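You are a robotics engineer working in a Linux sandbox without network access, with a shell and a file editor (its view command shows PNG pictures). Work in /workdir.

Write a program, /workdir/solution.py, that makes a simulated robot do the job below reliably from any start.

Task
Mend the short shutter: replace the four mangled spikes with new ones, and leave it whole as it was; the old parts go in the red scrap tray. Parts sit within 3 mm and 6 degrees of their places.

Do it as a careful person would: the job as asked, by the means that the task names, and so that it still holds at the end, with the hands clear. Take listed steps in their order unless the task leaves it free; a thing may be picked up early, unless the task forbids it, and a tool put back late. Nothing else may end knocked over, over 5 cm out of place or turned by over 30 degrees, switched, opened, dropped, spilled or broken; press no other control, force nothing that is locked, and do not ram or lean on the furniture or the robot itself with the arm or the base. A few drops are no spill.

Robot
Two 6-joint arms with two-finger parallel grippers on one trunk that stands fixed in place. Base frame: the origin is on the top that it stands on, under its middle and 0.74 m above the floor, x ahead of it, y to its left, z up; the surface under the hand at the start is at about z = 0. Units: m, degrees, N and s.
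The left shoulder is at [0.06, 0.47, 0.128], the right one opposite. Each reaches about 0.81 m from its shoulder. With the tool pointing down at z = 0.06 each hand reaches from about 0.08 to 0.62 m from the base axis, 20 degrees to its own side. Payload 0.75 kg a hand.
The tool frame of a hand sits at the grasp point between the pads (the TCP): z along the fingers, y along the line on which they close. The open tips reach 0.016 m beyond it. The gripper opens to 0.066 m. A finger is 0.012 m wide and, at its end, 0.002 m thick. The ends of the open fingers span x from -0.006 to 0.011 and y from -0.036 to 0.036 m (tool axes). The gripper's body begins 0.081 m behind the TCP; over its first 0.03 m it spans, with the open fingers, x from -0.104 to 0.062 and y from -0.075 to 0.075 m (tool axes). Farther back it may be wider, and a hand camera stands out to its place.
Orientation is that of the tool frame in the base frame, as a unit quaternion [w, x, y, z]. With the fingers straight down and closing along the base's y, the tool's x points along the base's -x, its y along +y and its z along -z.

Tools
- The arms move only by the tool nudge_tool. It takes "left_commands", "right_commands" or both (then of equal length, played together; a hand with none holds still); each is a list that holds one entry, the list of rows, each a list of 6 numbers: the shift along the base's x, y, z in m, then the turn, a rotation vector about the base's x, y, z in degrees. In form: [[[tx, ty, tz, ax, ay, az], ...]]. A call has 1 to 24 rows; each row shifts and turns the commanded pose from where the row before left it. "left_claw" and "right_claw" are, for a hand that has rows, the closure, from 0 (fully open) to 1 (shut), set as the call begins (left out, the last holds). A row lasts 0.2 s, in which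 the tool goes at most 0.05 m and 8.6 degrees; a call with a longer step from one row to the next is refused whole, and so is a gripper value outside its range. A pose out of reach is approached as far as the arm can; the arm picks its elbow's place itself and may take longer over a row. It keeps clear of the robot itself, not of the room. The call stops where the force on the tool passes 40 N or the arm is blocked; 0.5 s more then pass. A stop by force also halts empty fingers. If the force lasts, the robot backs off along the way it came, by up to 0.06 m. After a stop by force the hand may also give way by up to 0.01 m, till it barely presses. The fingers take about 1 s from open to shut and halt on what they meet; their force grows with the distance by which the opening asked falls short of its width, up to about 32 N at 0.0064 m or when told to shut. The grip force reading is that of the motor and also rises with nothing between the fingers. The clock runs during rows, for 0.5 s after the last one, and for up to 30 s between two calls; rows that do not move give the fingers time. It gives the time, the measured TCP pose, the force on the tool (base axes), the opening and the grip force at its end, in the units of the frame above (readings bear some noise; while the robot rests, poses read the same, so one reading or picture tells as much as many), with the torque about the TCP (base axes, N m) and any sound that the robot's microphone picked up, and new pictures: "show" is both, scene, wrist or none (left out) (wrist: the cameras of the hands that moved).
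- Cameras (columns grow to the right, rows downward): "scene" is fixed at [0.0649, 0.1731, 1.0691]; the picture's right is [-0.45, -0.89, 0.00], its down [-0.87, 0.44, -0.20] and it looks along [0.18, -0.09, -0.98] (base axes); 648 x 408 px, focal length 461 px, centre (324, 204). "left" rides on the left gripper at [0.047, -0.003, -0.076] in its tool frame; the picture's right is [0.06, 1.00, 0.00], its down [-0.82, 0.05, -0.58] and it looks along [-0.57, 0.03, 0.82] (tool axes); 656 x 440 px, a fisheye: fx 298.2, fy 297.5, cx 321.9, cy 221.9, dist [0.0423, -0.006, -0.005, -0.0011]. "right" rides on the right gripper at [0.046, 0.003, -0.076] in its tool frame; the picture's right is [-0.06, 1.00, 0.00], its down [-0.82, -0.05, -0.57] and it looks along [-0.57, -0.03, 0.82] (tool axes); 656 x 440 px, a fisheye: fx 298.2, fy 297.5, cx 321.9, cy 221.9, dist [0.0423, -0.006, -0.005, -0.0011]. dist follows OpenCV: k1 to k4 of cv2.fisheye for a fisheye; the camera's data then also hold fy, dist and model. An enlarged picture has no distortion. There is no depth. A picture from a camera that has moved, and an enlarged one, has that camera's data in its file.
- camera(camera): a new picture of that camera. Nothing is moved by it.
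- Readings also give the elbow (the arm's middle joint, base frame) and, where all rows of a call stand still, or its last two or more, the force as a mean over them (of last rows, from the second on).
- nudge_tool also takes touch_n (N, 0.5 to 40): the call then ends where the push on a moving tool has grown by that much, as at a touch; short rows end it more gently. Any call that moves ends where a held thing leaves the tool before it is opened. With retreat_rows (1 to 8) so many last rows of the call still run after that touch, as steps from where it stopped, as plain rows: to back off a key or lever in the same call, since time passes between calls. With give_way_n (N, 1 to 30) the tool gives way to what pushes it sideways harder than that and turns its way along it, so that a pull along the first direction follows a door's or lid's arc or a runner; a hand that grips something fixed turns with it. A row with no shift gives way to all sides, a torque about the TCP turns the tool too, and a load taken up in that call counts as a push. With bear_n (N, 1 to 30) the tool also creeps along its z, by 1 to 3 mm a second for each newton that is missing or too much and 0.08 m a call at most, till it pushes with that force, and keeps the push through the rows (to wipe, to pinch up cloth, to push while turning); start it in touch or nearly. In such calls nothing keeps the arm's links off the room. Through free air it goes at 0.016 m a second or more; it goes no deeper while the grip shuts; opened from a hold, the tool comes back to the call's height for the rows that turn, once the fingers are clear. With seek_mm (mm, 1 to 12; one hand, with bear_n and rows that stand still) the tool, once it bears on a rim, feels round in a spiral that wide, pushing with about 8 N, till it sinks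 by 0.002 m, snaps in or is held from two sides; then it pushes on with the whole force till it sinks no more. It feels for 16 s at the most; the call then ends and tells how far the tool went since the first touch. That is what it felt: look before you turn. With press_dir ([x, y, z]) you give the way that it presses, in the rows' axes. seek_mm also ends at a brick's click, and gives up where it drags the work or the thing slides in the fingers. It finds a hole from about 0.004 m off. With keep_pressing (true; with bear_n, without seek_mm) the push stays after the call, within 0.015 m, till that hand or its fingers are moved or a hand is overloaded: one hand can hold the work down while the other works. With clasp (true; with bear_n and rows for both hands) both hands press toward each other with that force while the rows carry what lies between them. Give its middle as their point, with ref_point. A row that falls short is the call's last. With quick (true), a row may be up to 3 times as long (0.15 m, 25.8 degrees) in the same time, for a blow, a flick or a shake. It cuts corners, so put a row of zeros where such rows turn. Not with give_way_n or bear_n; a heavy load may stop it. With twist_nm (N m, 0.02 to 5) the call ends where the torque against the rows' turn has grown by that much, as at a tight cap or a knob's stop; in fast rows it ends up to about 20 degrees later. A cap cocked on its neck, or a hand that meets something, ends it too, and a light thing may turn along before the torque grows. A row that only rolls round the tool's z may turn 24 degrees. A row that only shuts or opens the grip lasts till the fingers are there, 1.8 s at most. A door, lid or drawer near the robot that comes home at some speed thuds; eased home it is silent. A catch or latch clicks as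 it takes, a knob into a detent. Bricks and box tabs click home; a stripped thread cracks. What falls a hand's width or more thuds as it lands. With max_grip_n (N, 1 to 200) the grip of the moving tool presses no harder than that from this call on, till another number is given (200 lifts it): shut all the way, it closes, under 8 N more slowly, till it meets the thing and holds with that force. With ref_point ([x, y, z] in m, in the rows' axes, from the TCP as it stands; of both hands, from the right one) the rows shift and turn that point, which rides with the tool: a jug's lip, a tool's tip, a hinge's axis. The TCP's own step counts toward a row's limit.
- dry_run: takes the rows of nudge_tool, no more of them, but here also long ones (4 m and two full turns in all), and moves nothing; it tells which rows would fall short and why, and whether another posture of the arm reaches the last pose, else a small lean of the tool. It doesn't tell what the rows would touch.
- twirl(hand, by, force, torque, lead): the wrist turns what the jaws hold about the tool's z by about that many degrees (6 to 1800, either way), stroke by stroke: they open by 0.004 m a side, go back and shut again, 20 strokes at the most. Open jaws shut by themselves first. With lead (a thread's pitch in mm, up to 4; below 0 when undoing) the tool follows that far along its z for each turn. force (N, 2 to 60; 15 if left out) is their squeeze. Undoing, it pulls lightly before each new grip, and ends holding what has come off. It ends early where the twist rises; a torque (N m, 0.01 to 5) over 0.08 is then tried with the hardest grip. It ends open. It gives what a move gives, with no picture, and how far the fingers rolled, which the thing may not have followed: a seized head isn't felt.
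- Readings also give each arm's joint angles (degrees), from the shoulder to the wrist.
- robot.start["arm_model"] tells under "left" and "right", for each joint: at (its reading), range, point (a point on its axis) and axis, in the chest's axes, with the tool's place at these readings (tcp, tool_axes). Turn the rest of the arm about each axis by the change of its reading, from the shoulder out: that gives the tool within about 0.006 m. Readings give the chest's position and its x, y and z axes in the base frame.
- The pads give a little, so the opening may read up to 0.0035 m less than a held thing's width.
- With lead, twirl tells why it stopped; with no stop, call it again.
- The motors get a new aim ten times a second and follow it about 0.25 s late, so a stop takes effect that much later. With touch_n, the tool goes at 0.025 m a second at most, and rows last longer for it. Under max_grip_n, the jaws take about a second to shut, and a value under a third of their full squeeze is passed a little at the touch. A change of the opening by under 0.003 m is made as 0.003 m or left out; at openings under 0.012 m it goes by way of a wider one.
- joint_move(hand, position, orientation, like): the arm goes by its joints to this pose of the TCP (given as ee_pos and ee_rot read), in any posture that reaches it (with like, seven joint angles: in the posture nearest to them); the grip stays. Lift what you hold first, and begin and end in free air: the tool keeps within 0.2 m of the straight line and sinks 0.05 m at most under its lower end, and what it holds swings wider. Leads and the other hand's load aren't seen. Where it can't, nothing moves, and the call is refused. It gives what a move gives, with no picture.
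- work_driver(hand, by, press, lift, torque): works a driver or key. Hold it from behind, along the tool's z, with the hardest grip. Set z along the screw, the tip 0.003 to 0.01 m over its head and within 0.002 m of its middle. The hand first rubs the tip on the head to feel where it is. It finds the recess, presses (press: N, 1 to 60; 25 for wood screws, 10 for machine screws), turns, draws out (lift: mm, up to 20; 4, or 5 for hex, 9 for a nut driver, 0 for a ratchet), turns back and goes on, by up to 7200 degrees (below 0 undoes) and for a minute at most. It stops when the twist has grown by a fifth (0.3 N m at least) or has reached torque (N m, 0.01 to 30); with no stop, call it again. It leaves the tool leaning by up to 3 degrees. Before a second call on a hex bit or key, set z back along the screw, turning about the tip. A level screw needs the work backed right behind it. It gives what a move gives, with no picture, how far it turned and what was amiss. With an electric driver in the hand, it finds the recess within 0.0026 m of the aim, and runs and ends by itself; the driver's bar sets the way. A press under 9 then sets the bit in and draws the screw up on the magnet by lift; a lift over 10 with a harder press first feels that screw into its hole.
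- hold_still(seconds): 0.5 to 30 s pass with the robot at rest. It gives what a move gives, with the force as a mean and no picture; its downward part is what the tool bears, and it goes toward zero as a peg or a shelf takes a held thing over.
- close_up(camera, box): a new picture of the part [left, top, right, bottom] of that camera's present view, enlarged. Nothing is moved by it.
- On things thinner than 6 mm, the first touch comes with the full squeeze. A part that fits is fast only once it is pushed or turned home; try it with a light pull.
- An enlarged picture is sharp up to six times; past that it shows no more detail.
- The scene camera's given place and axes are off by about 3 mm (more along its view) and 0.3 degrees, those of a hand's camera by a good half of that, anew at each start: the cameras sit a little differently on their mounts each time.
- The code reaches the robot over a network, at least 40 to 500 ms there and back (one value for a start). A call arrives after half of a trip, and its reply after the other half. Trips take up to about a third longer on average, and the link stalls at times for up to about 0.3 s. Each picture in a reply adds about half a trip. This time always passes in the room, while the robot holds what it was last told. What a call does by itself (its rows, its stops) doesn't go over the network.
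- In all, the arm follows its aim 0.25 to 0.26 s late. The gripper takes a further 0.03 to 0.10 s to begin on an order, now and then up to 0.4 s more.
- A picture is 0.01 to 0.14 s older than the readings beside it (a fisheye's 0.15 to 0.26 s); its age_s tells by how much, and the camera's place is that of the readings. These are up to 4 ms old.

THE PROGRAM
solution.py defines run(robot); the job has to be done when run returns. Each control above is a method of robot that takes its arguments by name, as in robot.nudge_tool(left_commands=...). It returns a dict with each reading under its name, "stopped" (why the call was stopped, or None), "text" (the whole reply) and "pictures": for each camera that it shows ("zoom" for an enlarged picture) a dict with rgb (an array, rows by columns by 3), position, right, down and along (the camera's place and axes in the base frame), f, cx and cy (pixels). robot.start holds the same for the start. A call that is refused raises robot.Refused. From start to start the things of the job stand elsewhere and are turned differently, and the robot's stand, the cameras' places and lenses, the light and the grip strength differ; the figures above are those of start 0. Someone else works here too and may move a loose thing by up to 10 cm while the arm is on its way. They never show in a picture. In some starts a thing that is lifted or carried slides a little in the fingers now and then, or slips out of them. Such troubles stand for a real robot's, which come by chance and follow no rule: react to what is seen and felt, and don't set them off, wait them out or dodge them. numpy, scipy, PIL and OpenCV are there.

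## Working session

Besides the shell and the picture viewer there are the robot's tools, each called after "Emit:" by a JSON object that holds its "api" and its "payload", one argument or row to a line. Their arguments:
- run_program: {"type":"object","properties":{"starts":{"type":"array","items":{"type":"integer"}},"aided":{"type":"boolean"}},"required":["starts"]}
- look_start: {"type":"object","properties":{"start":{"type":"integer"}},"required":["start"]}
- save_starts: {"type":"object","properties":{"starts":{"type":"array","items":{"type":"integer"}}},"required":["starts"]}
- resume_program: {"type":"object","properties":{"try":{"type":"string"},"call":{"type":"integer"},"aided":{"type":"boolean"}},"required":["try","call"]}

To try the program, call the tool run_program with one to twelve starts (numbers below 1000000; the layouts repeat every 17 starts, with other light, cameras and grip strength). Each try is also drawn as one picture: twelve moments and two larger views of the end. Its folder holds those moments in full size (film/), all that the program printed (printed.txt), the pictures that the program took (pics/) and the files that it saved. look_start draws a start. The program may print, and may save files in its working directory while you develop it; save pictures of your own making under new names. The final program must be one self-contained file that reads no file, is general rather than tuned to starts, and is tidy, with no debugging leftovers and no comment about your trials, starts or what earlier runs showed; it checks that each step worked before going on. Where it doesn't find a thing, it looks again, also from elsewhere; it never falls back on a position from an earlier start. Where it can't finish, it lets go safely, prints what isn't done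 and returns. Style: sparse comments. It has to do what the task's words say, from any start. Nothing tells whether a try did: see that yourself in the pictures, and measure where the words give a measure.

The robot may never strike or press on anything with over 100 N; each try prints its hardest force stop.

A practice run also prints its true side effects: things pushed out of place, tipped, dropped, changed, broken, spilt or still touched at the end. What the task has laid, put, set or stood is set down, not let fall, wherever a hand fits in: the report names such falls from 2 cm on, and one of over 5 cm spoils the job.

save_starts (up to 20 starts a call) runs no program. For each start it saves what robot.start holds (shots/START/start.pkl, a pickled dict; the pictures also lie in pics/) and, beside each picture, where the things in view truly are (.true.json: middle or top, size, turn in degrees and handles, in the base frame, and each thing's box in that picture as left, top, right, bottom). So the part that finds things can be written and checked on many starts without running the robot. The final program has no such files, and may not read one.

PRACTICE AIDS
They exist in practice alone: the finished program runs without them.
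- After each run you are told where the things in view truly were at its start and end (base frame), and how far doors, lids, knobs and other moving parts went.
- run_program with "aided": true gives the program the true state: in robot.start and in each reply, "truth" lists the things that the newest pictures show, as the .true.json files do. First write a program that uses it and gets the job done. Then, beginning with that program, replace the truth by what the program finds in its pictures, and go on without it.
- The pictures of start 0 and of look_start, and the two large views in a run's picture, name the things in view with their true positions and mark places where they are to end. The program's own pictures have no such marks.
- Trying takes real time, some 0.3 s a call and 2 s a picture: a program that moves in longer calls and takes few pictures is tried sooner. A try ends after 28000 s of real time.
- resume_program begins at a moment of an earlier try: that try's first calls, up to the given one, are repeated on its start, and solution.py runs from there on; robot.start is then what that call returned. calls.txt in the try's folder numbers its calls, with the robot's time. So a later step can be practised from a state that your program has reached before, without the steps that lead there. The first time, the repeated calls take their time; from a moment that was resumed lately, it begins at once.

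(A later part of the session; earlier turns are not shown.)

View /tmp/m.png

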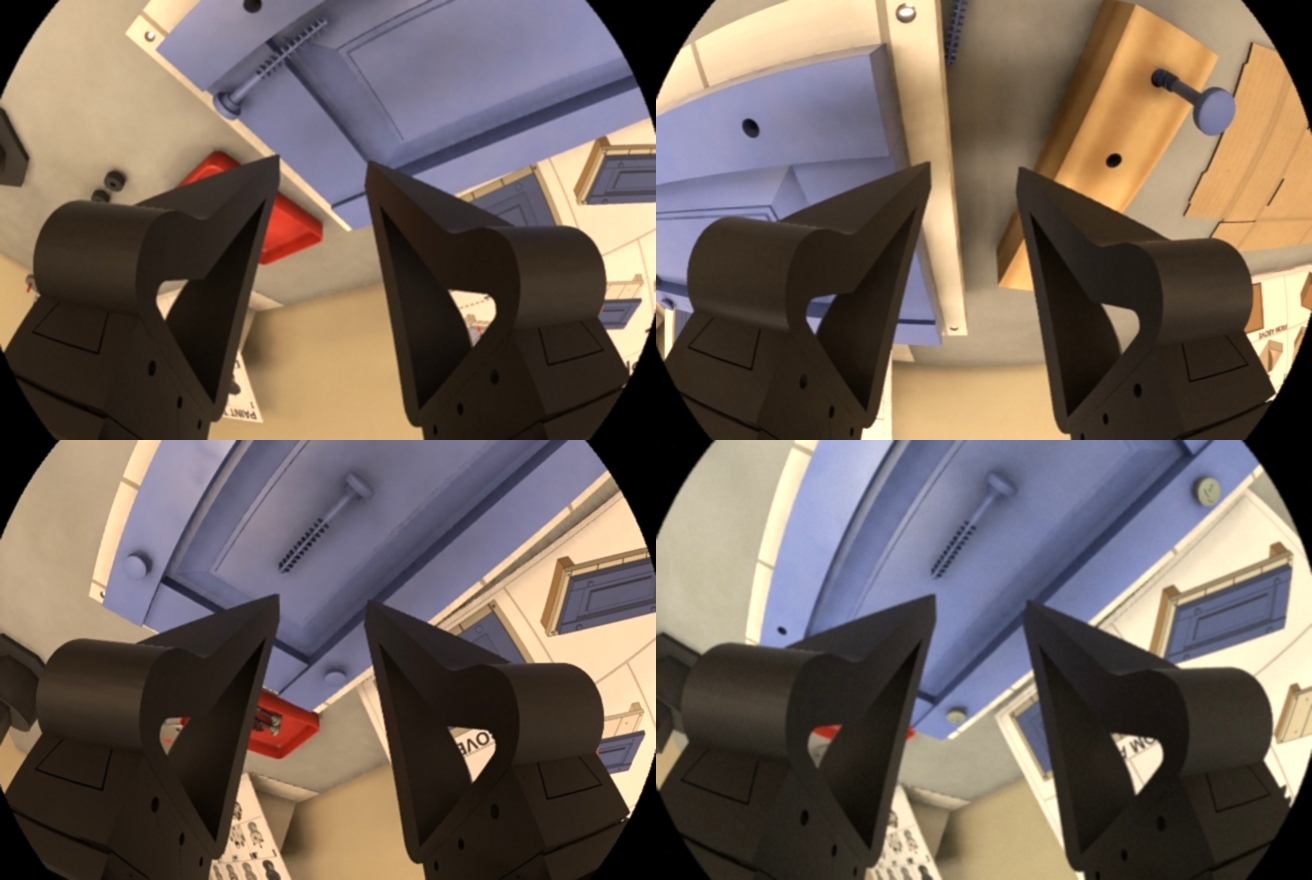

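```bash
cd /workdir/dev; ls -la . src; wc -l src/*.py; cat src/a_geom.py src/b_spike.py
```

```text
.:
total 2848
drwxr-xr-x 7 agent agent    4096 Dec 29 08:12 .
drwxr-xr-x 7 agent agent    4096 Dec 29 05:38 ..
-rw-r--r-- 1 agent agent    1814 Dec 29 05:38 base.py
-rw-r--r-- 1 agent agent     123 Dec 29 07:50 build.sh
-rw-r--r-- 1 agent agent    1411 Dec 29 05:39 cam.py
-rw-r--r-- 1 agent agent    4623 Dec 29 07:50 dbg.py
-rw-r--r-- 1 agent agent    2959 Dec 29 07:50 dbg_v3.py
-rw-r--r-- 1 agent agent    3385 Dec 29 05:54 exp1.py
-rw-r--r-- 1 agent agent    5449 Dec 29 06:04 exp2.py
-rw-r--r-- 1 agent agent    1236 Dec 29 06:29 exp3.py
-rw-r--r-- 1 agent agent    1168 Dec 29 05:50 fing.py
-rw-r--r-- 1 agent agent    2519 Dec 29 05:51 fing2.py
-rw-r--r-- 1 agent agent   16654 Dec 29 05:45 fit0.pkl
-rw-r--r-- 1 agent agent    3032 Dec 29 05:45 fit0.py
-rw-r--r-- 1 agent agent 2692682 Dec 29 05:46 fit1.pkl
-rw-r--r-- 1 agent agent    6728 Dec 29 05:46 fit1.py
-rw-r--r-- 1 agent agent    2023 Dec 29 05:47 fit2.py
-rw-r--r-- 1 agent agent    1102 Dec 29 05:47 fr.py
-rw-r--r-- 1 agent agent     896 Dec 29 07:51 inject.py
-rw-r--r-- 1 agent agent    1309 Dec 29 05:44 kin.py
-rw-r--r-- 1 agent agent     760 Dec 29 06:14 lib.py
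-rw-r--r-- 1 agent agent     628 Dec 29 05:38 mont.py
-rw-r--r-- 1 agent agent     672 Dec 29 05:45 rect0.py
drwxr-xr-x 2 agent agent    4096 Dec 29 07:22 src
drwxr-xr-x 2 agent agent    4096 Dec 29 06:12 src_v0
drwxr-xr-x 2 agent agent    4096 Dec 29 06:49 src_v1
drwxr-xr-x 2 agent agent    4096 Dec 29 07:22 src_v2
drwxr-xr-x 2 agent agent    4096 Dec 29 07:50 src_v3
-rw-r--r-- 1 agent agent     690 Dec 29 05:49 st.py
-rw-r--r-- 1 agent agent     775 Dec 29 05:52 st2.py
-rw-r--r-- 1 agent agent     155 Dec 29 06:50 summ.sh
-rw-r--r-- 1 agent agent    1647 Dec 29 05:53 t_cal.py
-rw-r--r-- 1 agent agent    1036 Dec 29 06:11 t_col.py
-rw-r--r-- 1 agent agent    1278 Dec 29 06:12 t_find.py
-rw-r--r-- 1 agent agent     755 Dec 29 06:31 t_fr.py
-rw-r--r-- 1 agent agent    1501 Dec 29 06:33 t_fr2.py
-rw-r--r-- 1 agent agent     731 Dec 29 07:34 t_h3.py
-rw-r--r-- 1 agent agent     884 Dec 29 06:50 t_held.py
-rw-r--r-- 1 agent agent     634 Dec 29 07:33 t_held2.py
-rw-r--r-- 1 agent agent    1008 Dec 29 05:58 t_k.py
-rw-r--r-- 1 agent agent     783 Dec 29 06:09 t_leaf.py
-rw-r--r-- 1 agent agent    1179 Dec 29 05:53 t_mount.py
-rw-r--r-- 1 agent agent     854 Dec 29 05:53 t_mount2.py
-rw-r--r-- 1 agent agent    2007 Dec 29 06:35 t_plan.py
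-rw-r--r-- 1 agent agent    1560 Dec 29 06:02 t_sp.py
-rw-r--r-- 1 agent agent    1148 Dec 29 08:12 t_spots.py
-rw-r--r-- 1 agent agent    1371 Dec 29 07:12 t_state.py
-rw-r--r-- 1 agent agent    1079 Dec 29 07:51 t_state2.py

src:
total 92
drwxr-xr-x 2 agent agent  4096 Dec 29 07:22 .
drwxr-xr-x 7 agent agent  4096 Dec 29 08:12 ..
-rw-r--r-- 1 agent agent  8823 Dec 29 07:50 a_geom.py
-rw-r--r-- 1 agent agent  7214 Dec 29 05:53 b_shutter.py
-rw-r--r-- 1 agent agent  7465 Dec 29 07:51 b_spike.py
-rw-r--r-- 1 agent agent  5275 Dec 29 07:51 b_things.py
-rw-r--r-- 1 agent agent  5529 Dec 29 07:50 c_calib.py
-rw-r--r-- 1 agent agent  9403 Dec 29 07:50 d_arm.py
-rw-r--r-- 1 agent agent 25004 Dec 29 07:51 e_job.py
  233 src/a_geom.py
  151 src/b_shutter.py
  154 src/b_spike.py
  107 src/b_things.py
  111 src/c_calib.py
  199 src/d_arm.py
  567 src/e_job.py
 1522 total
"""Replaces the four mangled spikes of the shutter with new ones.

Each arm calibrates itself against the shutter's edges. The spikes are then swapped one at a
time, so that the other three keep the shutter in place. Lengths are in m, poses are 4x4 matrices.
"""
from contextlib import suppress

import cv2
import numpy as np
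from scipy.linalg import block_diag
from scipy.ndimage import map_coordinates
from scipy.optimize import least_squares
from scipy.spatial.transform import Rotation

UP = np.array([0.0, 0.0, 1.0])

# The shutter and its deck, about the shutter's middle; heights are above the table.
SHUTTER = np.array([0.11, 0.2])
RECESS = np.array([0.07, 0.15])
DECK = np.array([0.135, 0.22])
HOLES = np.array([0.09, 0.14])
CORNERS = {(-1, -1): 'near right', (1, -1): 'far right', (-1, 1): 'near left', (1, 1): 'far left'}
RAIL_Z, STILE_Z, PANEL_Z, DECK_Z = 0.077, 0.073, 0.073, 0.056

# A spike, measured from the middle of its head.
HEAD_R, HEAD_HALF, SHANK_R, TIP = 0.0097, 0.003, 0.00315, 0.079
HEAD_PROFILE = [(-0.003, 0.006), (-0.0024, 0.0088), (-0.0012, HEAD_R), (0.0026, HEAD_R), (0.003, 0.0093)]
SHANK_PROFILE = [(0.011, SHANK_R), (0.027, SHANK_R)]
TIP_PROFILE = [(0.0734, 0.0042), (0.0767, 0.0029), (0.0795, 0.0)]
SEATED_Z, STOCK_Z, BLOCK_Z = 0.084, 0.083, 0.04
LYING_DIP = 0.085

TRAY = np.array([0.09, 0.0625])
TRAY_RIM_Z, TRAY_FLOOR_Z = 0.028, 0.004

# The hand, in its tool frame.
MAX_GAP = 0.066
WRIST = np.array([0, 0, -0.2])
FINGER_END = np.array([[0.009, 0, 0.0163], [-0.0014, 0, 0.0163]])
FINGER_OUTLINE = np.array([[0.013, 0.01, -0.0046], [0.009, 0, 0.0163],
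                           [-0.0014, 0, 0.0164], [-0.0094, 0, -0.0306]])


class Trouble(Exception):
    """A step did not work."""


class Stop(Trouble):
    """The robot cut a move short."""


def unit(v):
    return v / (np.linalg.norm(v, axis=-1, keepdims=True) + 1e-12)


def turn(vector):
    return cv2.Rodrigues(np.asarray(vector, float))[0]


def pose_of(rotation, position):
    pose = np.eye(4)
    pose[:3, :3], pose[:3, 3] = rotation, position
    return pose


def carry(pose, points):
    return np.asarray(points) @ pose[:3, :3].T + pose[:3, 3]


def nudged(pose, step):
    return pose_of(turn(step[3:]) @ pose[:3, :3], pose[:3, 3] + step[:3])


def step_between(a, b):
    spin = Rotation.from_matrix(b[:3, :3] @ a[:3, :3].T).as_rotvec()
    return np.r_[b[:3, 3] - a[:3, 3], spin]


def raised(pose, height):
    return pose_of(pose[:3, :3], pose[:3, 3] + height * UP)


def squared(matrix):
    u, _, v = np.linalg.svd(np.asarray(matrix, float))
    return u @ v


def heading(vector):
    return np.degrees(np.arctan2(vector[1], vector[0]))


def level(yaw):
    return np.array([np.cos(np.radians(yaw)), np.sin(np.radians(yaw)), 0.0])


def apart(a, b):
    return np.linalg.norm((a - b)[:2])


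def angle_between(a, b):
    return np.degrees(np.arccos(np.clip(unit(a) @ unit(b), -1, 1)))


def attitude(yaw, lean=0.0):
    """Fingers down with the camera looking along yaw, then leant that way by lean degrees."""
    return turn(np.radians(yaw) * UP) @ turn([0, np.radians(180 - lean), 0])


def hand_at(point, rotation, held=(0, 0, 0)):
    """The pose that puts the tool-frame point held at point."""
    return pose_of(rotation, np.asarray(point) - rotation @ np.asarray(held, float))


def blueness(colour):
    return (colour[..., 2] - colour[..., :2].mean(-1)) / (colour.sum(-1) + 12)


def wrapped(angle, period=360):
    return (angle + period / 2) % period - period / 2


def grid(*spans):
    """All combinations of the ranges given as (half width, step)."""
    ranges = [np.arange(-round(half / step), round(half / step) + 1) * step for half, step in spans]
    return np.stack(np.meshgrid(*ranges, indexing='ij'), -1).reshape(-1, len(spans))


def ring(radius, count=24):
    return np.array([radius * level(yaw) for yaw in np.arange(count) * 360 / count])


def camera_pose(picture):
    axes = np.array([picture['right'], picture['down'], picture['along']]).T
    return pose_of(squared(axes), picture['position'])


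class View:
    """A picture together with the pose of its camera."""

    def __init__(self, picture, pose):
        self.pose = pose
        self.image = cv2.GaussianBlur(np.asarray(picture['rgb'], np.float32), (0, 0), 0.7)
        self.focal = np.array([picture['f'], picture.get('fy', picture['f'])])
        self.middle = np.array([picture['cx'], picture['cy']])
        self.size = np.array(self.image.shape[1::-1])
        self.fisheye = picture['dist'] if picture.get('model') == 'fisheye' else None
        self.anchored = False

    @property
    def eye(self):
        return self.pose[:3, 3]

    def pixels(self, points, pose=None):
        pose = self.pose if pose is None else pose
        p = (np.asarray(points) - pose[:3, 3]) @ pose[:3, :3]
        if self.fisheye is None:
            scale = 1 / np.maximum(p[..., 2], 1e-4)
        else:
            radius = np.hypot(p[..., 0], p[..., 1]) + 1e-12
            angle = np.minimum(np.arctan2(radius, p[..., 2]), 1.6)
            scale = angle * np.polyval([*self.fisheye[::-1], 1], angle ** 2) / radius
        return self.middle + self.focal * p[..., :2] * scale[..., None]

    def rays(self, pixels):
        p = (np.asarray(pixels, float) - self.middle) / self.focal
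        depth = np.ones(p.shape[:-1])
        if self.fisheye is not None:
            angle = radius = np.linalg.norm(p, axis=-1) + 1e-12
            for _ in range(8):
                angle = radius / np.polyval([*self.fisheye[::-1], 1], angle ** 2)
            depth = radius / np.tan(angle)
        return unit(np.concatenate([p, depth[..., None]], -1)) @ self.pose[:3, :3].T

    def on_level(self, pixels, z):
        rays = self.rays(pixels)
        return self.eye + rays * ((z - self.eye[2]) / rays[..., 2])[..., None]

    def inside(self, pixels, margin=0):
        return np.all((pixels >= margin) & (pixels < self.size - 1 - margin), axis=-1)

    def colours(self, pixels):
        where = [pixels[..., 1], pixels[..., 0]]
        return np.stack([map_coordinates(self.image[..., c], where, order=1) for c in range(3)], -1)

    def at(self, points):
        """The colours at points in space, given as a table."""
        where = np.clip(self.pixels(points), -9, 9999).astype(np.float32)
        return cv2.remap(self.image, where[..., 0], where[..., 1], cv2.INTER_LINEAR)

    def plan(self, corner, shape, cell, z):
        """The level z as seen from above; rows run along x and columns along y."""
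        x, y = np.meshgrid(*[np.arange(n) * cell for n in shape], indexing='ij')
        return self.at(np.stack([x + corner[0], y + corner[1], np.full(x.shape, z)], -1))

    def edges(self, points, tangents, outward, reach, judge):
        """Searches across the outline at each point for the colour step that judge rates best.

        Gives which points have one, its pixel and the outline's normal there.
        """
        start = self.pixels(points)
        along = unit(self.pixels(points + 1e-4 * tangents) - start)
        normal = np.c_[along[:, 1], -along[:, 0]]
        normal *= np.sign(((self.pixels(points + 1e-4 * outward) - start) * normal).sum(1))[:, None]
        offsets = np.arange(-reach - 2, reach + 2.01, 0.5)
        line = start[:, None] + offsets[None, :, None] * normal[:, None]
        profile = np.mean([self.colours(line + s * along[:, None]) for s in (-1.5, 0, 1.5)], axis=0)
        change = profile[:, 5:-3] - profile[:, 3:-5]
        strength, valid = judge(profile[:, :-8], profile[:, 8:], change)
        valid = valid & self.inside(line[:, 4:-4], 4)
        peak = np.zeros_like(valid)
        peak[:, 1:-1] = (strength[:, 1:-1] >= strength[:, :-2]) & (strength[:, 1:-1] > strength[:, 2:])
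        rating = np.where(valid & peak, strength * (1 - 0.5 * (offsets[4:-4] / reach) ** 2), 0)
        best = np.clip(rating.argmax(1), 1, rating.shape[1] - 2)
        rows = np.arange(len(points))
        before, at, after = (strength[rows, best + k] for k in (-1, 0, 1))
        fine = 0.5 * (before - after) / np.minimum(before - 2 * at + after, -1e-6)
        found = start + (offsets[best + 4] + 0.5 * np.clip(fine, -1, 1))[:, None] * normal
        return rating.max(1) > 0, found, normal


def robust_fit(misfit, start, spread, tolerance):
    """Minimises the pixel misfit under a Gaussian prior; gives the result and its covariance."""
    weight = np.linalg.inv(spread)
    x = np.array(start, float)
    for _ in range(8):
        error = misfit(x)
        slope = np.array([misfit(x + 1e-6 * e) - error for e in np.eye(len(x))]).T / 1e-6
        trust = 1 / (1 + (error / tolerance) ** 2)
        information = slope.T @ (slope * trust[:, None]) + weight
        x -= np.linalg.solve(information, slope.T @ (trust * error) + weight @ x)
    return x, np.linalg.inv(information)


def spike_at(head, axis):
    """The frame of a spike, with z from the middle of its head toward its tip."""
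    axis = unit(np.asarray(axis, float))
    side = unit(np.cross(axis, np.eye(3)[np.abs(axis).argmin()]))
    return pose_of(np.array([side, np.cross(axis, side), axis]).T, head)


def middle_of(spike):
    return carry(spike, TIP / 2 * UP)


def swing_of(held):
    """By how many degrees a held spike is swung from the fingers' line toward the camera's side."""
    return np.degrees(np.arctan2(held[0, 2], held[2, 2]))


def is_new(colour):
    return blueness(colour) > 0.0


def is_old(colour):
    return (blueness(colour) < -0.02) & (colour[..., 1] > 0.8 * colour[..., 0])


def unlikeness(step):
    """The size of a colour step, in which hue weighs more than brightness."""
    shade = step.mean(-1)
    return np.sqrt(shade ** 2 + 6 * ((step - shade[..., None]) ** 2).sum(-1))


def contrast(a, b):
    return unlikeness(np.log((a + 12) / (b + 12)))


def silhouette(view, spike, profile, count):
    """Points round a convex part of the spike, in its frame, with their tangents and outward normals."""
    rims = np.vstack([ring(radius, 48) + z * UP for z, radius in profile])
    pixels = view.pixels(carry(spike, rims))
    hull = cv2.convexHull(pixels.astype(np.float32), returnPoints=False)[:, 0]
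    hull = np.r_[hull, hull[0]]
    run = np.r_[0, np.cumsum(np.linalg.norm(np.diff(pixels[hull], axis=0), axis=1))]
    points = np.array([np.interp(np.arange(count) / count * run[-1], run, c) for c in rims[hull].T]).T
    tangents = unit(np.roll(points, -1, 0) - np.roll(points, 1, 0))
    outward = unit(np.cross(tangents, points - carry(np.linalg.inv(spike), view.eye)))
    outward *= np.sign(((points - rims.mean(0)) * outward).sum(1))[:, None]
    return np.stack([points, tangents, outward], 1)


def spike_outline(view, spike, parts):
    sight = unit(-carry(np.linalg.inv(spike), view.eye))
    side = unit(np.cross(UP, sight))
    onward = np.cross(sight, side)
    head = silhouette(view, spike, HEAD_PROFILE, 48)
    lines = [head[(np.abs(head[:, 0] @ side) > 0.0055) | (head[:, 0] @ onward < 0)]]
    if 'shank' in parts:
        shank = silhouette(view, spike, SHANK_PROFILE, 40)
        clear = shank[:, 0] @ onward > (head[:, 0] @ onward).max() + 0.001
        lines.append(shank[clear & (np.abs(shank[:, 2] @ side) > 0.95)])
    if 'tip' in parts:
        tip = silhouette(view, spike, TIP_PROFILE, 32)
        lines.append(tip[tip[:, 2] @ onward > 0.1])
    return np.vstack(lines).transpose(1, 0, 2)


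def seek_head(view, spike, shifts, is_colour, doubts=0.0):
    """The spike at that of the shifts at which its head stands out best, and how clearly (up to 1)."""
    points, _, outward = spike_outline(view, spike, ())
    within, beyond = (view.at(carry(spike, points + d * outward) + shifts[:, None]) for d in (-0.001, 0.001))
    score = (np.minimum(contrast(within, beyond) / 0.4, 1) * is_colour(within)).mean(1)
    best = (score - doubts).argmax()
    return nudged(spike, np.r_[shifts[best], 0, 0, 0]), score[best]


def seek_axis(view, head, axes):
    """The spike along that of the axes which has a shank ending at the tip, and how clearly (up to 1)."""
    sight = unit(head + TIP * axes - view.eye)
    side = unit(np.cross(axes, sight))
    slant = np.clip(np.linalg.norm(np.cross(axes, sight), axis=1), 0.25, 1)
    end = np.maximum(0.0767 + 0.0029 * np.sqrt(1 - slant ** 2) / slant, 0.078)
    body = np.broadcast_to(np.linspace(0.025, 0.07, 16), (len(axes), 16))
    steps = np.linspace(0.0005, 0.004, 6) / slant[:, None]
    line = head + np.c_[body, end[:, None] - steps, end[:, None] + steps][..., None] * axes[:, None]

    def band(*offsets):
        return np.mean([view.at(line + d * side[:, None]) for d in offsets], axis=0)

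    present = np.minimum(*[contrast(band(0.001 * s, 0.002 * s), band(0.0055 * s)) for s in (-1, 1)])
    core = band(-0.001, 0, 0.001)
    foreign = contrast(core, np.median(core[:, :16], axis=1, keepdims=True))
    present = np.minimum(present / 0.25, 1) * np.clip(2 - foreign / 0.35, 0, 1)
    score = (present[:, :16].mean(1) + present[:, 16:22].mean(1) - present[:, 22:].mean(1)) / 2
    near = (score > score.max() - 0.03) & (axes @ axes[score.argmax()] > np.cos(0.05))
    return spike_at(head, axes[near].mean(0)), score.max()


def fit_spike(view, spike, parts=(), play=0.005 * np.eye(3), sway=0.03):
    """Lays the outline on the edges in view; gives the spike and the share of the outline that agrees."""
    pixel = np.linalg.norm(spike[:3, 3] - view.eye) / view.focal[0]

    def judge(within, beyond, change):
        strength = unlikeness(change) / (within.mean((1, 2))[:, None] + 12)
        return strength, (strength > 0.012) & (np.maximum(within.max(-1), beyond.max(-1)) > 50)

    x, spread = np.zeros(6), block_diag(play.T @ play, sway ** 2 * np.eye(3))
    for reach in (0.0016, 0.001, 0.0006):
        pose = nudged(spike, x)
        points, tangents, outward = spike_outline(view, pose, parts)
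        good, found, across = view.edges(carry(pose, points), tangents @ pose[:3, :3].T,
                                         outward @ pose[:3, :3].T, max(reach / pixel, 2), judge)

        def misfit(x):
            return ((view.pixels(carry(nudged(spike, x), points)) - found) * across).sum(1)[good]

        x, _ = robust_fit(misfit, x, spread, max(reach / 5 / pixel, 0.5))
    return nudged(spike, x), (np.abs(misfit(x)) < max(0.0003 / pixel, 0.7)).sum() / len(points)


def fit_standing(view, head):
    """The new spike that stands in the block with its head about there, or None."""
    shifts = grid((0.008, 0.001), (0.008, 0.001), (0.003, 0.003))
    spike, clarity = seek_head(view, spike_at(head, -UP), shifts, is_new)
    spike, share = fit_spike(view, spike, ['shank'])
    return spike if clarity > 0.5 and share > 0.6 and abs(spike[2, 3] - STOCK_Z) < 0.008 else None


def fit_held(view, tool, held):
    """Where the new spike that is held by its head sits in the tool frame, or None."""
    spike, across = tool @ held, tool[:3, 1]
    ways = np.array([spike[:3, 2], np.cross(across, spike[:3, 2]), across])
    slides = grid((0.009, 0.0005), (0.003, 0.001), (0.0005, 0.0005))
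    spike, _ = seek_head(view, spike, slides @ ways, is_new, np.linalg.norm(slides * [15, 30, 0], axis=1))
    swings, skews = np.radians(grid((24, 0.6), (13, 0.5))).T
    swings = swings + np.radians(swing_of(held))
    axes = unit(np.c_[np.sin(swings), np.tan(skews), np.cos(swings)]) @ tool[:3, :3].T
    spike, clarity = seek_axis(view, spike[:3, 3], axes)
    spike, share = fit_spike(view, spike, ['shank', 'tip'], ways * [[0.001], [0.0003], [0.0005]])
    found = np.linalg.inv(tool) @ spike
    return found if clarity > 0.87 and share > 0.58 else None


def fit_lying(view, middle, way, is_colour):
    """The spike that lies about there along that line, or None."""
    best, most = None, 0.45
    for sense in (way, -way):
        shifts = grid((0.016, 0.001), (0.003, 0.001)) @ np.array([sense, np.cross(UP, sense)])
        guess = spike_at(middle - 0.04 * sense + 0.003 * UP, sense - LYING_DIP * UP)
        spike, clarity = seek_head(view, guess, shifts, is_colour)
        axes = unit(np.array([level(heading(sense) + d) - LYING_DIP * UP for d in np.arange(-9, 9.1, 0.5)]))
        spike, length = seek_axis(view, spike[:3, 3], axes)
        if length > 0.45 and clarity > most:
            best, most = spike, clarity
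    return best
```

```bash
cd /workdir/dev; cat src/e_job.py
```

```text
def grip_point(lean, depth):
    """The point between the pads that lies depth above the fingers' lowest corner at that lean."""
    a = np.radians(lean)
    return np.array([0.0045, 0, FINGER_END[0, 2] - (depth - 0.0045 * np.sin(a)) / np.cos(a)])


def sight_point(distance):
    """The tool-frame point that the hand's camera sees clear of the fingers at that distance."""
    return np.array([0.047 - 0.16 * distance, 0, distance - 0.076])


def hanging(head, swing):
    return spike_at(head, [np.sin(np.radians(swing)), 0, np.cos(np.radians(swing))])


def by_shank(held):
    return np.linalg.norm(held[:3, 3]) > 0.025


def upright(held, hole, yaw, height):
    """The pose that holds the spike upright with its tip that high over the hole."""
    rotation = attitude(yaw, swing_of(held))
    rotation = turn(np.cross(rotation @ held[:3, 2], -UP)) @ rotation
    return hand_at(hole + height * UP, rotation, carry(held, TIP * UP))


def laying(held, end, yaw):
    """The poses that lay the held spike down short of the point end, along yaw.

    A spike that hangs by its head is set on its tip and then turns in the fingers.
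    """
    swing = swing_of(held)
    if by_shank(held):
        lean = swing - 85 * np.sign(swing)
        pose = hand_at(end - 0.05 * level(yaw) + 0.008 * UP, attitude(yaw, lean), grip_point(lean, 0.0052))
        return [raised(pose, 0.02), pose]
    poses = []
    for share in (0, 0.15, 0.3, 0.45, 0.6, 1):
        rise = np.radians(np.interp(share, (0, 1), (np.clip(45 + swing, 20, 80), 5.5)))
        head = end - (TIP * np.cos(rise) + 0.014 * share) * level(yaw) + (0.003 + TIP * np.sin(rise)) * UP
        poses.append(hand_at(head, attitude(yaw, 45 - 28 * share), held[:3, 3]))
    return poses


def righting(held, wall, yaw, lean):
    """The poses that push the tip of a spike that points ahead against the wall, till it hangs plumb."""
    poses = []
    for share in np.linspace(0, 1, 7):
        slant = np.radians(-swing_of(held) * (1 - share))
        head = wall - (TIP * np.sin(slant) + 0.003 * share) * level(yaw) + TIP * np.cos(slant) * UP
        poses.append(hand_at(head, attitude(yaw, lean * share), held[:3, 3]))
    return poses


class Job:
    EMPTY_Z, LADEN_Z = 0.155, 0.195
    HEAD_GRIP = np.array([0.004, 0, 0.005])
    # Views for the calibration: the place on the shutter, then distance, turn and lean.
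    SIGHTS = [(-0.03, 0.15, 0.26, 0, 5), (-0.08, 0.1, 0.2, 30, 10), (0.03, 0.07, 0.21, -30, 25),
              (0.0, 0.1, 0.3, 0, 10), (0.05, 0.15, 0.24, 20, 10), (-0.06, 0.16, 0.2, -30, 20)]

    def __init__(self, robot):
        self.robot = robot
        self.errors = (Trouble, robot.Refused, np.linalg.LinAlgError)
        self.holes = dict.fromkeys(CORNERS, 'old')  # then 'empty', 'new' and 'home'
        self.lying = []  # spikes that lie about: whether new, and where they were last
        self.left, self.right = Arm(robot, 'left', self.lying), Arm(robot, 'right', self.lying)
        self.busy, self.uncalibrated = self.left, [self.right, self.left]
        self.shutter, self.tray, self.stock = None, None, []
        self.scrapped, self.tray_clutter = 0, 0.0
        self.failures = 0

    # Getting about

    @property
    def swerve(self):
        """The turn that makes a repeated step come from another side."""
        return (0, 25, -25)[self.failures % 3]

    def yaws(self, arm, place, span, scale):
        """Yaws about the arm's bearing to the place, with their costs."""
        return [(arm.bearing(place) + d, ((d - self.swerve) / scale) ** 2) for d in range(-span, span + 1, 25)]

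    def choose(self, arm, choices, poses):
        choice = arm.easiest(choices, poses)
        if choice is None:
            raise Trouble('the place is out of the reach of the %s arm' % arm.side)
        return choice

    def go(self, arm, pose):
        arm.travel(pose, self.EMPTY_Z if arm.held is None else self.LADEN_Z)

    def park(self, arm):
        self.go(arm, pose_of(attitude(0, 5), [0.3, -0.5 * arm.sign, 0.28]))

    def use(self, arm):
        if self.busy is not arm:
            self.park(self.busy)
        self.busy = arm
        return arm

    def grasp(self, arm, spike, new, widths=(0.015, 0.021)):
        arm.shut()
        if not widths[0] < arm.gap < widths[1]:
            raise Trouble('the fingers missed the spike')
        arm.held, arm.held_new = np.linalg.inv(arm.pose) @ spike, new
        arm.held[1, 3] = 0

    def release(self, arm):
        arm.held = None
        arm.open(arm.gap + 0.01)

    def withdraw(self, arm):
        if arm.held is None:
            arm.open(0.03)
        height = self.EMPTY_Z if arm.held is None else self.LADEN_Z
        if arm.pose[2, 3] < height:
            arm.rise(height)

    # Looking

    def scene(self):
        picture = self.robot.camera(camera='scene')['pictures']['scene']
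        return View(picture, camera_pose(picture))

    def survey(self, arm, target, distance, yaw=None, lean=10):
        """Looks at the target from that distance, along about that yaw."""
        yaw = self.swerve + (arm.bearing(target) if yaw is None else yaw)

        def poses(choice):
            return [hand_at(target, attitude(*choice), sight_point(distance))]

        choices = [((yaw + d, tilt), (d / 40) ** 2 + ((tilt - lean) / 25) ** 2)
                   for d in range(-120, 121, 20) for tilt in range(0, 41, 10)]
        self.go(self.use(arm), *poses(self.choose(arm, choices, poses)))
        return arm.look(self.shutter)

    def overviews(self, arm, z, distance, yaw=None):
        """The scene camera's view, then the hand's views of its side of the table."""
        self.park(self.use(arm))
        yield self.scene()
        for x, y in ((0.33, 0.22), (0.33, 0.38), (0.33, 0.08), (0.45, 0.3), (0.2, 0.3), (0.3, 0.5)):
            yield self.survey(arm, np.array([x, -arm.sign * y, z]), distance, yaw)

    def locate(self):
        for view in self.overviews(self.right, RAIL_Z, 0.33):
            self.shutter = find_shutter(view)
            if self.shutter is not None:
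                self.tray, self.stock = find_tray(view), find_stock(view)
                return
        raise Trouble('the shutter was not found')

    def calibrate(self):
        arm, good = self.uncalibrated[-1], 0
        for x, y, distance, turned, lean in self.SIGHTS:
            target = carry(self.shutter, [x, -arm.sign * y, RAIL_Z])
            good += self.survey(arm, target, distance, arm.bearing(target) - arm.sign * turned, lean).anchored
            if good == 3:
                return self.uncalibrated.pop()
        raise Trouble('the %s hand does not make out the shutter' % arm.side)

    def hole(self, corner):
        return carry(self.shutter, [*(HOLES * corner), RAIL_Z])

    def inspect(self, corner, least_lean=0):
        """Brings the hand over the hole and notes what is in it; gives the arm, its yaw and its lean."""
        arm = self.use(self.left if corner[1] > 0 else self.right)
        hole = self.hole(corner)
        head = np.r_[hole[:2], SEATED_Z]

        def poses(choice):
            pose = hand_at(head, attitude(*choice), grip_point(choice[1], 0.0068))
            return raised(pose, 0.04), pose, raised(pose, 0.088)

        choices = [((yaw, lean), cost + lean / 20)
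                   for yaw, cost in self.yaws(arm, hole, 25, 27) for lean in range(least_lean, 41, 5)]
        choice = self.choose(arm, choices, poses)
        arm.open(0.034)
        self.go(arm, poses(choice)[0])
        state = hole_state(arm.zoom(arm.look(self.shutter), [head], 50), hole)
        if state is None:
            raise Trouble('the %s hole is not in sight' % CORNERS[corner])
        self.holes[corner] = state
        return arm, *choice

    def look_at_tray(self):
        if self.tray is not None:
            with suppress(Trouble):
                return self.follow_tray(self.tray)
        for view in self.overviews(self.right, 0, 0.29, 70):
            tray = find_tray(view)
            if tray is not None:
                return self.follow_tray(tray)
        raise Trouble('the red tray was not found')

    def follow_tray(self, tray):
        for _ in range(3):
            view = self.survey(self.right, tray[:3, 3] * [1, 1, 0], 0.29, 70)
            before, tray = tray, find_tray(view)
            if tray is None:
                break
            self.tray = tray
            if apart(tray[:3, 3], before[:3, 3]) < 0.025:
                return view
        raise Trouble('the red tray is not where it was')

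    def tray_has_gained(self):
        before, self.tray_clutter = self.tray_clutter, clutter(self.look_at_tray(), self.tray)
        return self.tray_clutter > before + 0.012

    # Taking out

    def pull(self, corner, new=False):
        """Draws the spike out of the hole by its head."""
        arm, yaw, lean = self.inspect(corner, 25 * new)
        if self.holes[corner] != ('new' if new else 'old'):
            return
        head, point = np.r_[self.hole(corner)[:2], SEATED_Z], grip_point(lean, 0.0068)
        pose = hand_at(head, attitude(yaw, lean), point)
        arm.approach(pose, point, (0.022, 0.011, 0.004))
        arm.bear(2, 0.009)
        astray = carry(arm.pose, point) - head
        if abs(astray @ level(yaw)) > 0.0028 or astray[2] > 0.003:
            raise Trouble('the fingers came down beside the head')
        self.grasp(arm, spike_at(head, -UP), new)
        self.holes[corner] = 'empty'
        for _ in range(4):
            with suppress(Stop):
                arm.move(raised(pose, 0.035), stride=0.003)
            if arm.pose[2, 3] > pose[2, 3] + 0.015:
                return arm.move(raised(pose, 0.088))
        arm.forget_load()
        raise Trouble('the %s spike does not come out' % CORNERS[corner])

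    def lay(self, arm, end, choices):
        """Lays the held spike down along the best of the yaws; end(yaw) is where it is to reach."""
        yaw = self.choose(arm, choices, lambda yaw: laying(arm.held, end(yaw), yaw))
        first, *between, last = laying(arm.held, end(yaw), yaw)
        self.go(arm, raised(first, 0.03))
        if between:
            arm.move(raised(first, 0.006))
            arm.shut(10)
        arm.move(*between, raised(last, 0.014), stride=0.006)
        arm.bear(2, arm.pose[2, 3] - last[2, 3] + 0.003)
        if arm.pose[2, 3] > last[2, 3] + 0.018:
            raise Trouble('something is in the way of laying the spike down')
        self.lying.append((arm.held_new, end(yaw) - 0.052 * level(yaw)))
        self.release(arm)
        arm.move(raised(arm.pose, 0.03))

    def lay_on_panel(self, arm):
        """Lays the held spike where both hands reach it, its tip to the right."""
        middle = carry(self.shutter, [0, np.clip(0.02 - self.shutter[1, 3], -0.05, 0.05), PANEL_Z])
        best = heading(-self.shutter[:3, 1]) + 180 * (swing_of(arm.held) > 75)
        self.lay(arm, lambda yaw: middle + 0.052 * level(yaw),
                 [(best + d, (d / 45) ** 2) for d in range(-180, 180, 15)])

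    def scrap(self, arm):
        view, tray = self.look_at_tray(), self.tray
        self.lay(arm, lambda yaw: free_lane(view, tray, yaw),
                 [(heading(tray[:3, 0]) + d, (wrapped(d - self.swerve, 180) / 30) ** 2) for d in range(0, 360, 15)])
        if self.tray_has_gained() or apart(self.tray[:3, 3], tray[:3, 3]) < 0.01:
            self.lying.pop()
            self.scrapped += 1

    # Spikes that lie about

    def arm_for(self, place, new):
        first, second = (self.left, self.right) if new else (self.right, self.left)
        return first if first.effort(hand_at(place, attitude(first.bearing(place), 10))) < 0.4 else second

    def spot(self, place, new, half):
        """The spike that lies within half of the place, or None."""
        place = np.r_[place[:2], ground_under(self.shutter, place)]
        arm = self.use(self.arm_for(place, new))
        arm.open(0.03)
        view = self.survey(arm, place, 0.12 + half)
        for z in (PANEL_Z, 0.0, DECK_Z):
            bars = [(middle, way) for middle, way in find_bars(view, place, half, z + 0.0065)
                    if abs(ground_under(self.shutter, middle) - z) < 0.006
                    and (new or self.tray is None or not lies_within(self.tray, TRAY, middle))]
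            for middle, way in bars[:3]:
                close = arm.zoom(view, [middle - 0.055 * way, middle + 0.055 * way])
                spike = fit_lying(close, middle, way, is_new if new else is_old)
                if spike is not None:
                    return spike
        return None

    def hunt(self, place, new):
        """The spike that was last seen at the place, sought in widening circles; or None."""
        for k, step in enumerate((0, 0, *ring(0.16, 6), *ring(0.3, 9))):
            with suppress(Trouble):
                middle = np.clip(place + step, (0.15, -0.4, 0), (0.46, 0.6, 1))
                spike = self.spot(middle, new, 0.14 if k else 0.07)
                if spike is not None and (k or apart(middle_of(spike), middle) > 0.035):
                    spike = self.spot(middle_of(spike), new, 0.07)
                if spike is not None:
                    return spike
        return None

    def gather(self):
        """Picks up the last of the lying spikes, unless it has fallen into its place."""
        new, place = self.lying[-1]
        for corner, state in self.holes.items():
            if state == 'empty' and apart(self.hole(corner), place) < 0.03:
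                self.inspect(corner)
                if self.holes[corner] != 'empty':
                    return self.lying.pop()
        if not new and self.tray is not None and apart(self.tray[:3, 3], place) < 0.15 and self.tray_has_gained():
            self.scrapped += 1
            return self.lying.pop()
        spike = self.hunt(place, new)
        if spike is None:
            return self.lying.pop()
        self.lying[-1] = new, middle_of(spike)
        self.pick_up(self.busy, spike, new)

    def pick_up(self, arm, spike, new):
        """Takes a new spike off the panel by its head where it can, any other by its shank."""
        def grip(choice):
            yaw, lean, along = choice
            point = grip_point(lean, 0.0052 if along else 0.009)
            return hand_at(carry(spike, along * UP), attitude(yaw, lean), point), point

        def poses(choice):
            return [raised(grip(choice)[0], height) for height in (0, 0.06)]

        yaw = heading(spike[:3, 2])
        choices = [((yaw + d, lean, 0.036), 2 + lean / 30 + new * d / 180) for d in (0, 180) for lean in (0, 10, 20, 30)]
        if new and arm is self.left and lies_within(self.shutter, SHUTTER, spike[:3, 3]):
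            choices += [((yaw, lean, 0), (40 - lean) / 20) for lean in (30, 35, 40)]
        choice = self.choose(arm, choices, poses)
        pose, point = grip(choice)
        arm.open(0.03 if choice[2] else 0.036)
        self.go(arm, raised(pose, 0.04))
        arm.approach(pose, point, (0.024, 0.014, 0.007), 0.002)
        arm.bear(2)
        self.grasp(arm, spike, new, (0.002, 0.012) if choice[2] else (0.015, 0.021))
        self.lying.pop()
        arm.move(raised(pose, 0.06))

    def right_up(self, arm, lean):
        """Turns a spike that was picked up by its head in the fingers, against the shutter's side."""
        def poses(choice):
            return righting(arm.held, carry(self.shutter, [*choice[0], DECK_Z + 0.008]), choice[1], lean)

        ahead = heading(self.shutter[:3, 0])
        choices = [(((-SHUTTER[0], y), ahead), 0) for y in (-0.08, 0, 0.08, 0.16)]
        choices += [(((x, SHUTTER[1]), ahead - 90), 0.2) for x in (-0.04, 0.04)]
        choice = self.choose(arm, choices, poses)
        arc, back = poses(choice), np.r_[-0.012 * level(choice[1]), 0, 0, 0]
        self.go(arm, raised(nudged(arc[0], back), 0.03))
        arm.move(nudged(arc[0], back))
        arm.shut(10)
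        arm.move(*arc, stride=0.005)
        arm.shut()
        arm.held = hanging(arm.held[:3, 3], lean)
        arm.move(raised(nudged(arc[-1], back), 0.03))

    # Putting in

    def lean_for(self, arm, corner):
        """The lean at which the hand best holds a spike for that hole; None if the hole is too far."""
        hole = self.hole(corner)

        def poses(choice):
            return [upright(hanging(self.HEAD_GRIP, choice[0]), hole, choice[1], height) for height in (0.04, -0.065)]

        choices = [((lean, arm.bearing(hole) + d), ((lean - 25) / 50) ** 2 + (d / 60) ** 2)
                   for lean in range(10, 41, 3) for d in range(-50, 51, 25)]
        choice = arm.easiest(choices, poses, 0.6)
        return choice and choice[0]

    def supply(self, corner):
        """Gets a new spike for the hole; where the left hand cannot reach, from the hole beside it."""
        lean = self.lean_for(self.left, corner)
        if lean is None and corner[0] > 0:
            return self.pull((-1, corner[1]), new=True)
        arm = self.use(self.left)
        arm.open(0.04)
        views = self.overviews(arm, STOCK_Z, 0.24, -70)
        while not self.fetch(arm, lean or 40):
            view = next(views, None)
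            if view is None:
                raise Trouble('no new spike was found')
            self.stock = find_stock(view)

    def fetch(self, arm, lean):
        """Takes one of the spikes last seen in the block by its head; tells whether it found one."""
        def poses(choice):
            pose = hand_at(choice[0], attitude(choice[1], lean), self.HEAD_GRIP)
            return pose, raised(pose, 0.1)

        for _ in range(6):
            choice = arm.easiest([((head, yaw), cost - head[0]) for head in self.stock
                                  for yaw, cost in self.yaws(arm, head, 125, 90)], poses)
            if choice is None:
                break
            expected, yaw = choice
            self.go(arm, raised(poses(choice)[0], 0.04))
            view = arm.look(self.shutter)
            seen = find_stock(view)
            self.stock = [head for head in self.stock if apart(head, expected) > 0.025]
            head = min(seen, key=lambda head: apart(head, expected), default=None)
            if head is None or apart(head, expected) > 0.02:
                self.stock = seen or self.stock
                continue
            spike = fit_standing(arm.zoom(view, [head, head - 0.045 * UP], 40), head)
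            if spike is not None:
                pose = poses((spike[:3, 3], yaw))[0]
                arm.approach(pose, self.HEAD_GRIP, (0.02, 0.008, 0))
                self.grasp(arm, spike, True)
                arm.move(raised(pose, 0.02))
                arm.move(raised(pose, 0.05))
                return True
        return False

    def measure(self, arm, hole, yaw):
        """Finds the held spike in the hand, and the hole under it, in one picture."""
        inward = level(yaw + 90) * np.sign(level(yaw + 90) @ (self.shutter[:3, 3] - hole))
        places = [(0.012, 0), (0.012, 0), (-0.012, 0), (0, -0.014), (0.02, 0.01), (-0.02, -0.01)]
        for k, (aside, ahead) in enumerate(places):
            pose = upright(arm.held, hole + aside * inward + ahead * level(yaw), yaw, 0.03 + 0.002 * k)
            if k:
                arm.move(pose)
            else:
                self.go(arm, pose)
            view, tool = arm.look(self.shutter), arm.pose
            view = arm.zoom(view, [*carry(tool @ arm.held, [-0.012 * UP, (TIP + 0.02) * UP]), hole])
            held, seen = fit_held(view, tool, arm.held), find_hole(view, hole)
            if held is not None:
                arm.held = held
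                if seen is not None and angle_between((tool @ held)[:3, 2], -UP) < 10:
                    return seen
        raise Trouble('the spike or its hole is not in sight')

    def insert(self, arm, corner):
        """Guides the held spike down into the hole and lets it go."""
        hole = self.hole(corner)
        yaw = self.choose(arm, self.yaws(arm, hole, 50, 60),
                          lambda yaw: [upright(arm.held, hole, yaw, height) for height in (0.03, -0.065)])
        hole = self.measure(arm, hole, yaw)
        pose, tip = upright(arm.held, hole, yaw, 0), carry(arm.held, TIP * UP)
        full = min(carry(pose, FINGER_END)[:, 2].min() - RAIL_Z - 0.004, 0.066)

        def depth():
            return RAIL_Z - carry(arm.pose, tip)[2]

        arm.approach(pose, tip, (0.022, 0.013, 0.006))
        arm.aim(raised(pose, -0.006), tip)
        arm.bear(4, 0.012)
        if depth() < 0.01:
            raise Trouble('the spike missed the %s hole' % CORNERS[corner])
        arm.move(raised(pose, -depth() - 0.015), stride=0.005)
        for _ in range(4):
            before = depth()
            if before < full - 0.005:
                with suppress(Stop):
                    arm.move(raised(arm.pose, max(before - full, -0.02)), stride=0.005)
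            if depth() < before + 0.001:
                break
        if depth() < 0.045:
            raise Trouble('the spike does not go into the %s hole' % CORNERS[corner])
        self.holes[corner] = 'new'
        self.release(arm)
        arm.move(raised(arm.pose, 0.03))

    def press(self, corner):
        """Presses the spike home with the shut fingers, till it snaps in."""
        arm, yaw, lean = self.inspect(corner)
        if self.holes[corner] != 'new':
            return
        top = np.r_[self.hole(corner)[:2], SEATED_Z + HEAD_HALF]
        pose = hand_at(top, attitude(yaw, lean), FINGER_END[0] - [0.001 if lean else 0.005, 0, 0])
        arm.shut()
        arm.heard = ''
        arm.approach(pose, FINGER_END[0], (0.025, 0.014), 0.002)
        for force in (8, 16, 24, 30, 30):
            if 'snap' not in arm.heard:
                arm.bear(force, 0.018)
        with suppress(Stop):
            for _ in range(3):
                if 'snap' not in arm.heard:
                    arm.move(raised(arm.pose, -0.004), stride=0.001)
        height = arm.pose[2, 3] - pose[2, 3]
        if 'snap' not in arm.heard and (abs(height) > 0.003 or not self.failures):
            raise Trouble('the %s spike does not snap in' % CORNERS[corner])
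        self.holes[corner] = 'home'
        arm.move(raised(pose, 0.04))

    # The whole job

    def deliver(self, arm):
        empty = [corner for corner, state in self.holes.items() if state == 'empty']
        if not arm.held_new and arm is self.right:
            return self.scrap(arm)
        if not arm.held_new or by_shank(arm.held) or not empty or self.failures > 2:
            return self.lay_on_panel(arm)
        corner = empty[0 if arm is self.left else -1]
        if swing_of(arm.held) < -20:
            return self.right_up(arm, self.lean_for(arm, corner) or 40)
        return self.insert(arm, corner)

    def next_step(self):
        if self.shutter is None:
            return [self.locate]
        if self.uncalibrated:
            return [self.calibrate]
        if self.busy.held is not None:
            return [self.deliver, self.busy]
        if self.lying:
            return [self.gather]
        for side in (-1, 1):
            for state, step in (('empty', self.supply), ('old', self.pull), ('new', self.press)):
                for corner in ((-1, side), (1, side)):
                    if self.holes[corner] == state:
                        return [step, corner]
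        return None

    def mend(self):
        for _ in range(90):
            try:
                if self.failures:
                    self.withdraw(self.busy)
                step = self.next_step()
                if step is None:
                    return
                step[0](*step[1:])
                self.failures = 0
            except self.errors as trouble:
                self.failures += 1
                if self.failures > 6:
                    print('Giving up:', trouble)
                    return

    def retire(self, arm):
        """Sets down what the hand still holds, and takes it clear."""
        with suppress(*self.errors):
            if arm.held is not None:
                self.withdraw(arm)
                self.lay_on_panel(arm)
        with suppress(*self.errors):
            if arm.held is not None:
                for _ in range(3):
                    arm.bear(2, 0.06)
                self.release(arm)
        for _ in range(3):
            with suppress(*self.errors):
                self.withdraw(arm)
                return self.park(arm)

    def report(self):
        faults = {'old': 'still holds its old spike', 'empty': 'is empty', 'new': 'has a spike that is not pressed home'}
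        for corner, state in self.holes.items():
            if state in faults:
                print('Not done: the %s hole %s.' % (CORNERS[corner], faults[state]))
        if self.scrapped < len(CORNERS):
            print('Not done: only %d of the old spikes were seen into the tray.' % self.scrapped)


def run(robot):
    job = Job(robot)
    try:
        job.mend()
    finally:
        job.retire(job.busy)
        job.report()
```

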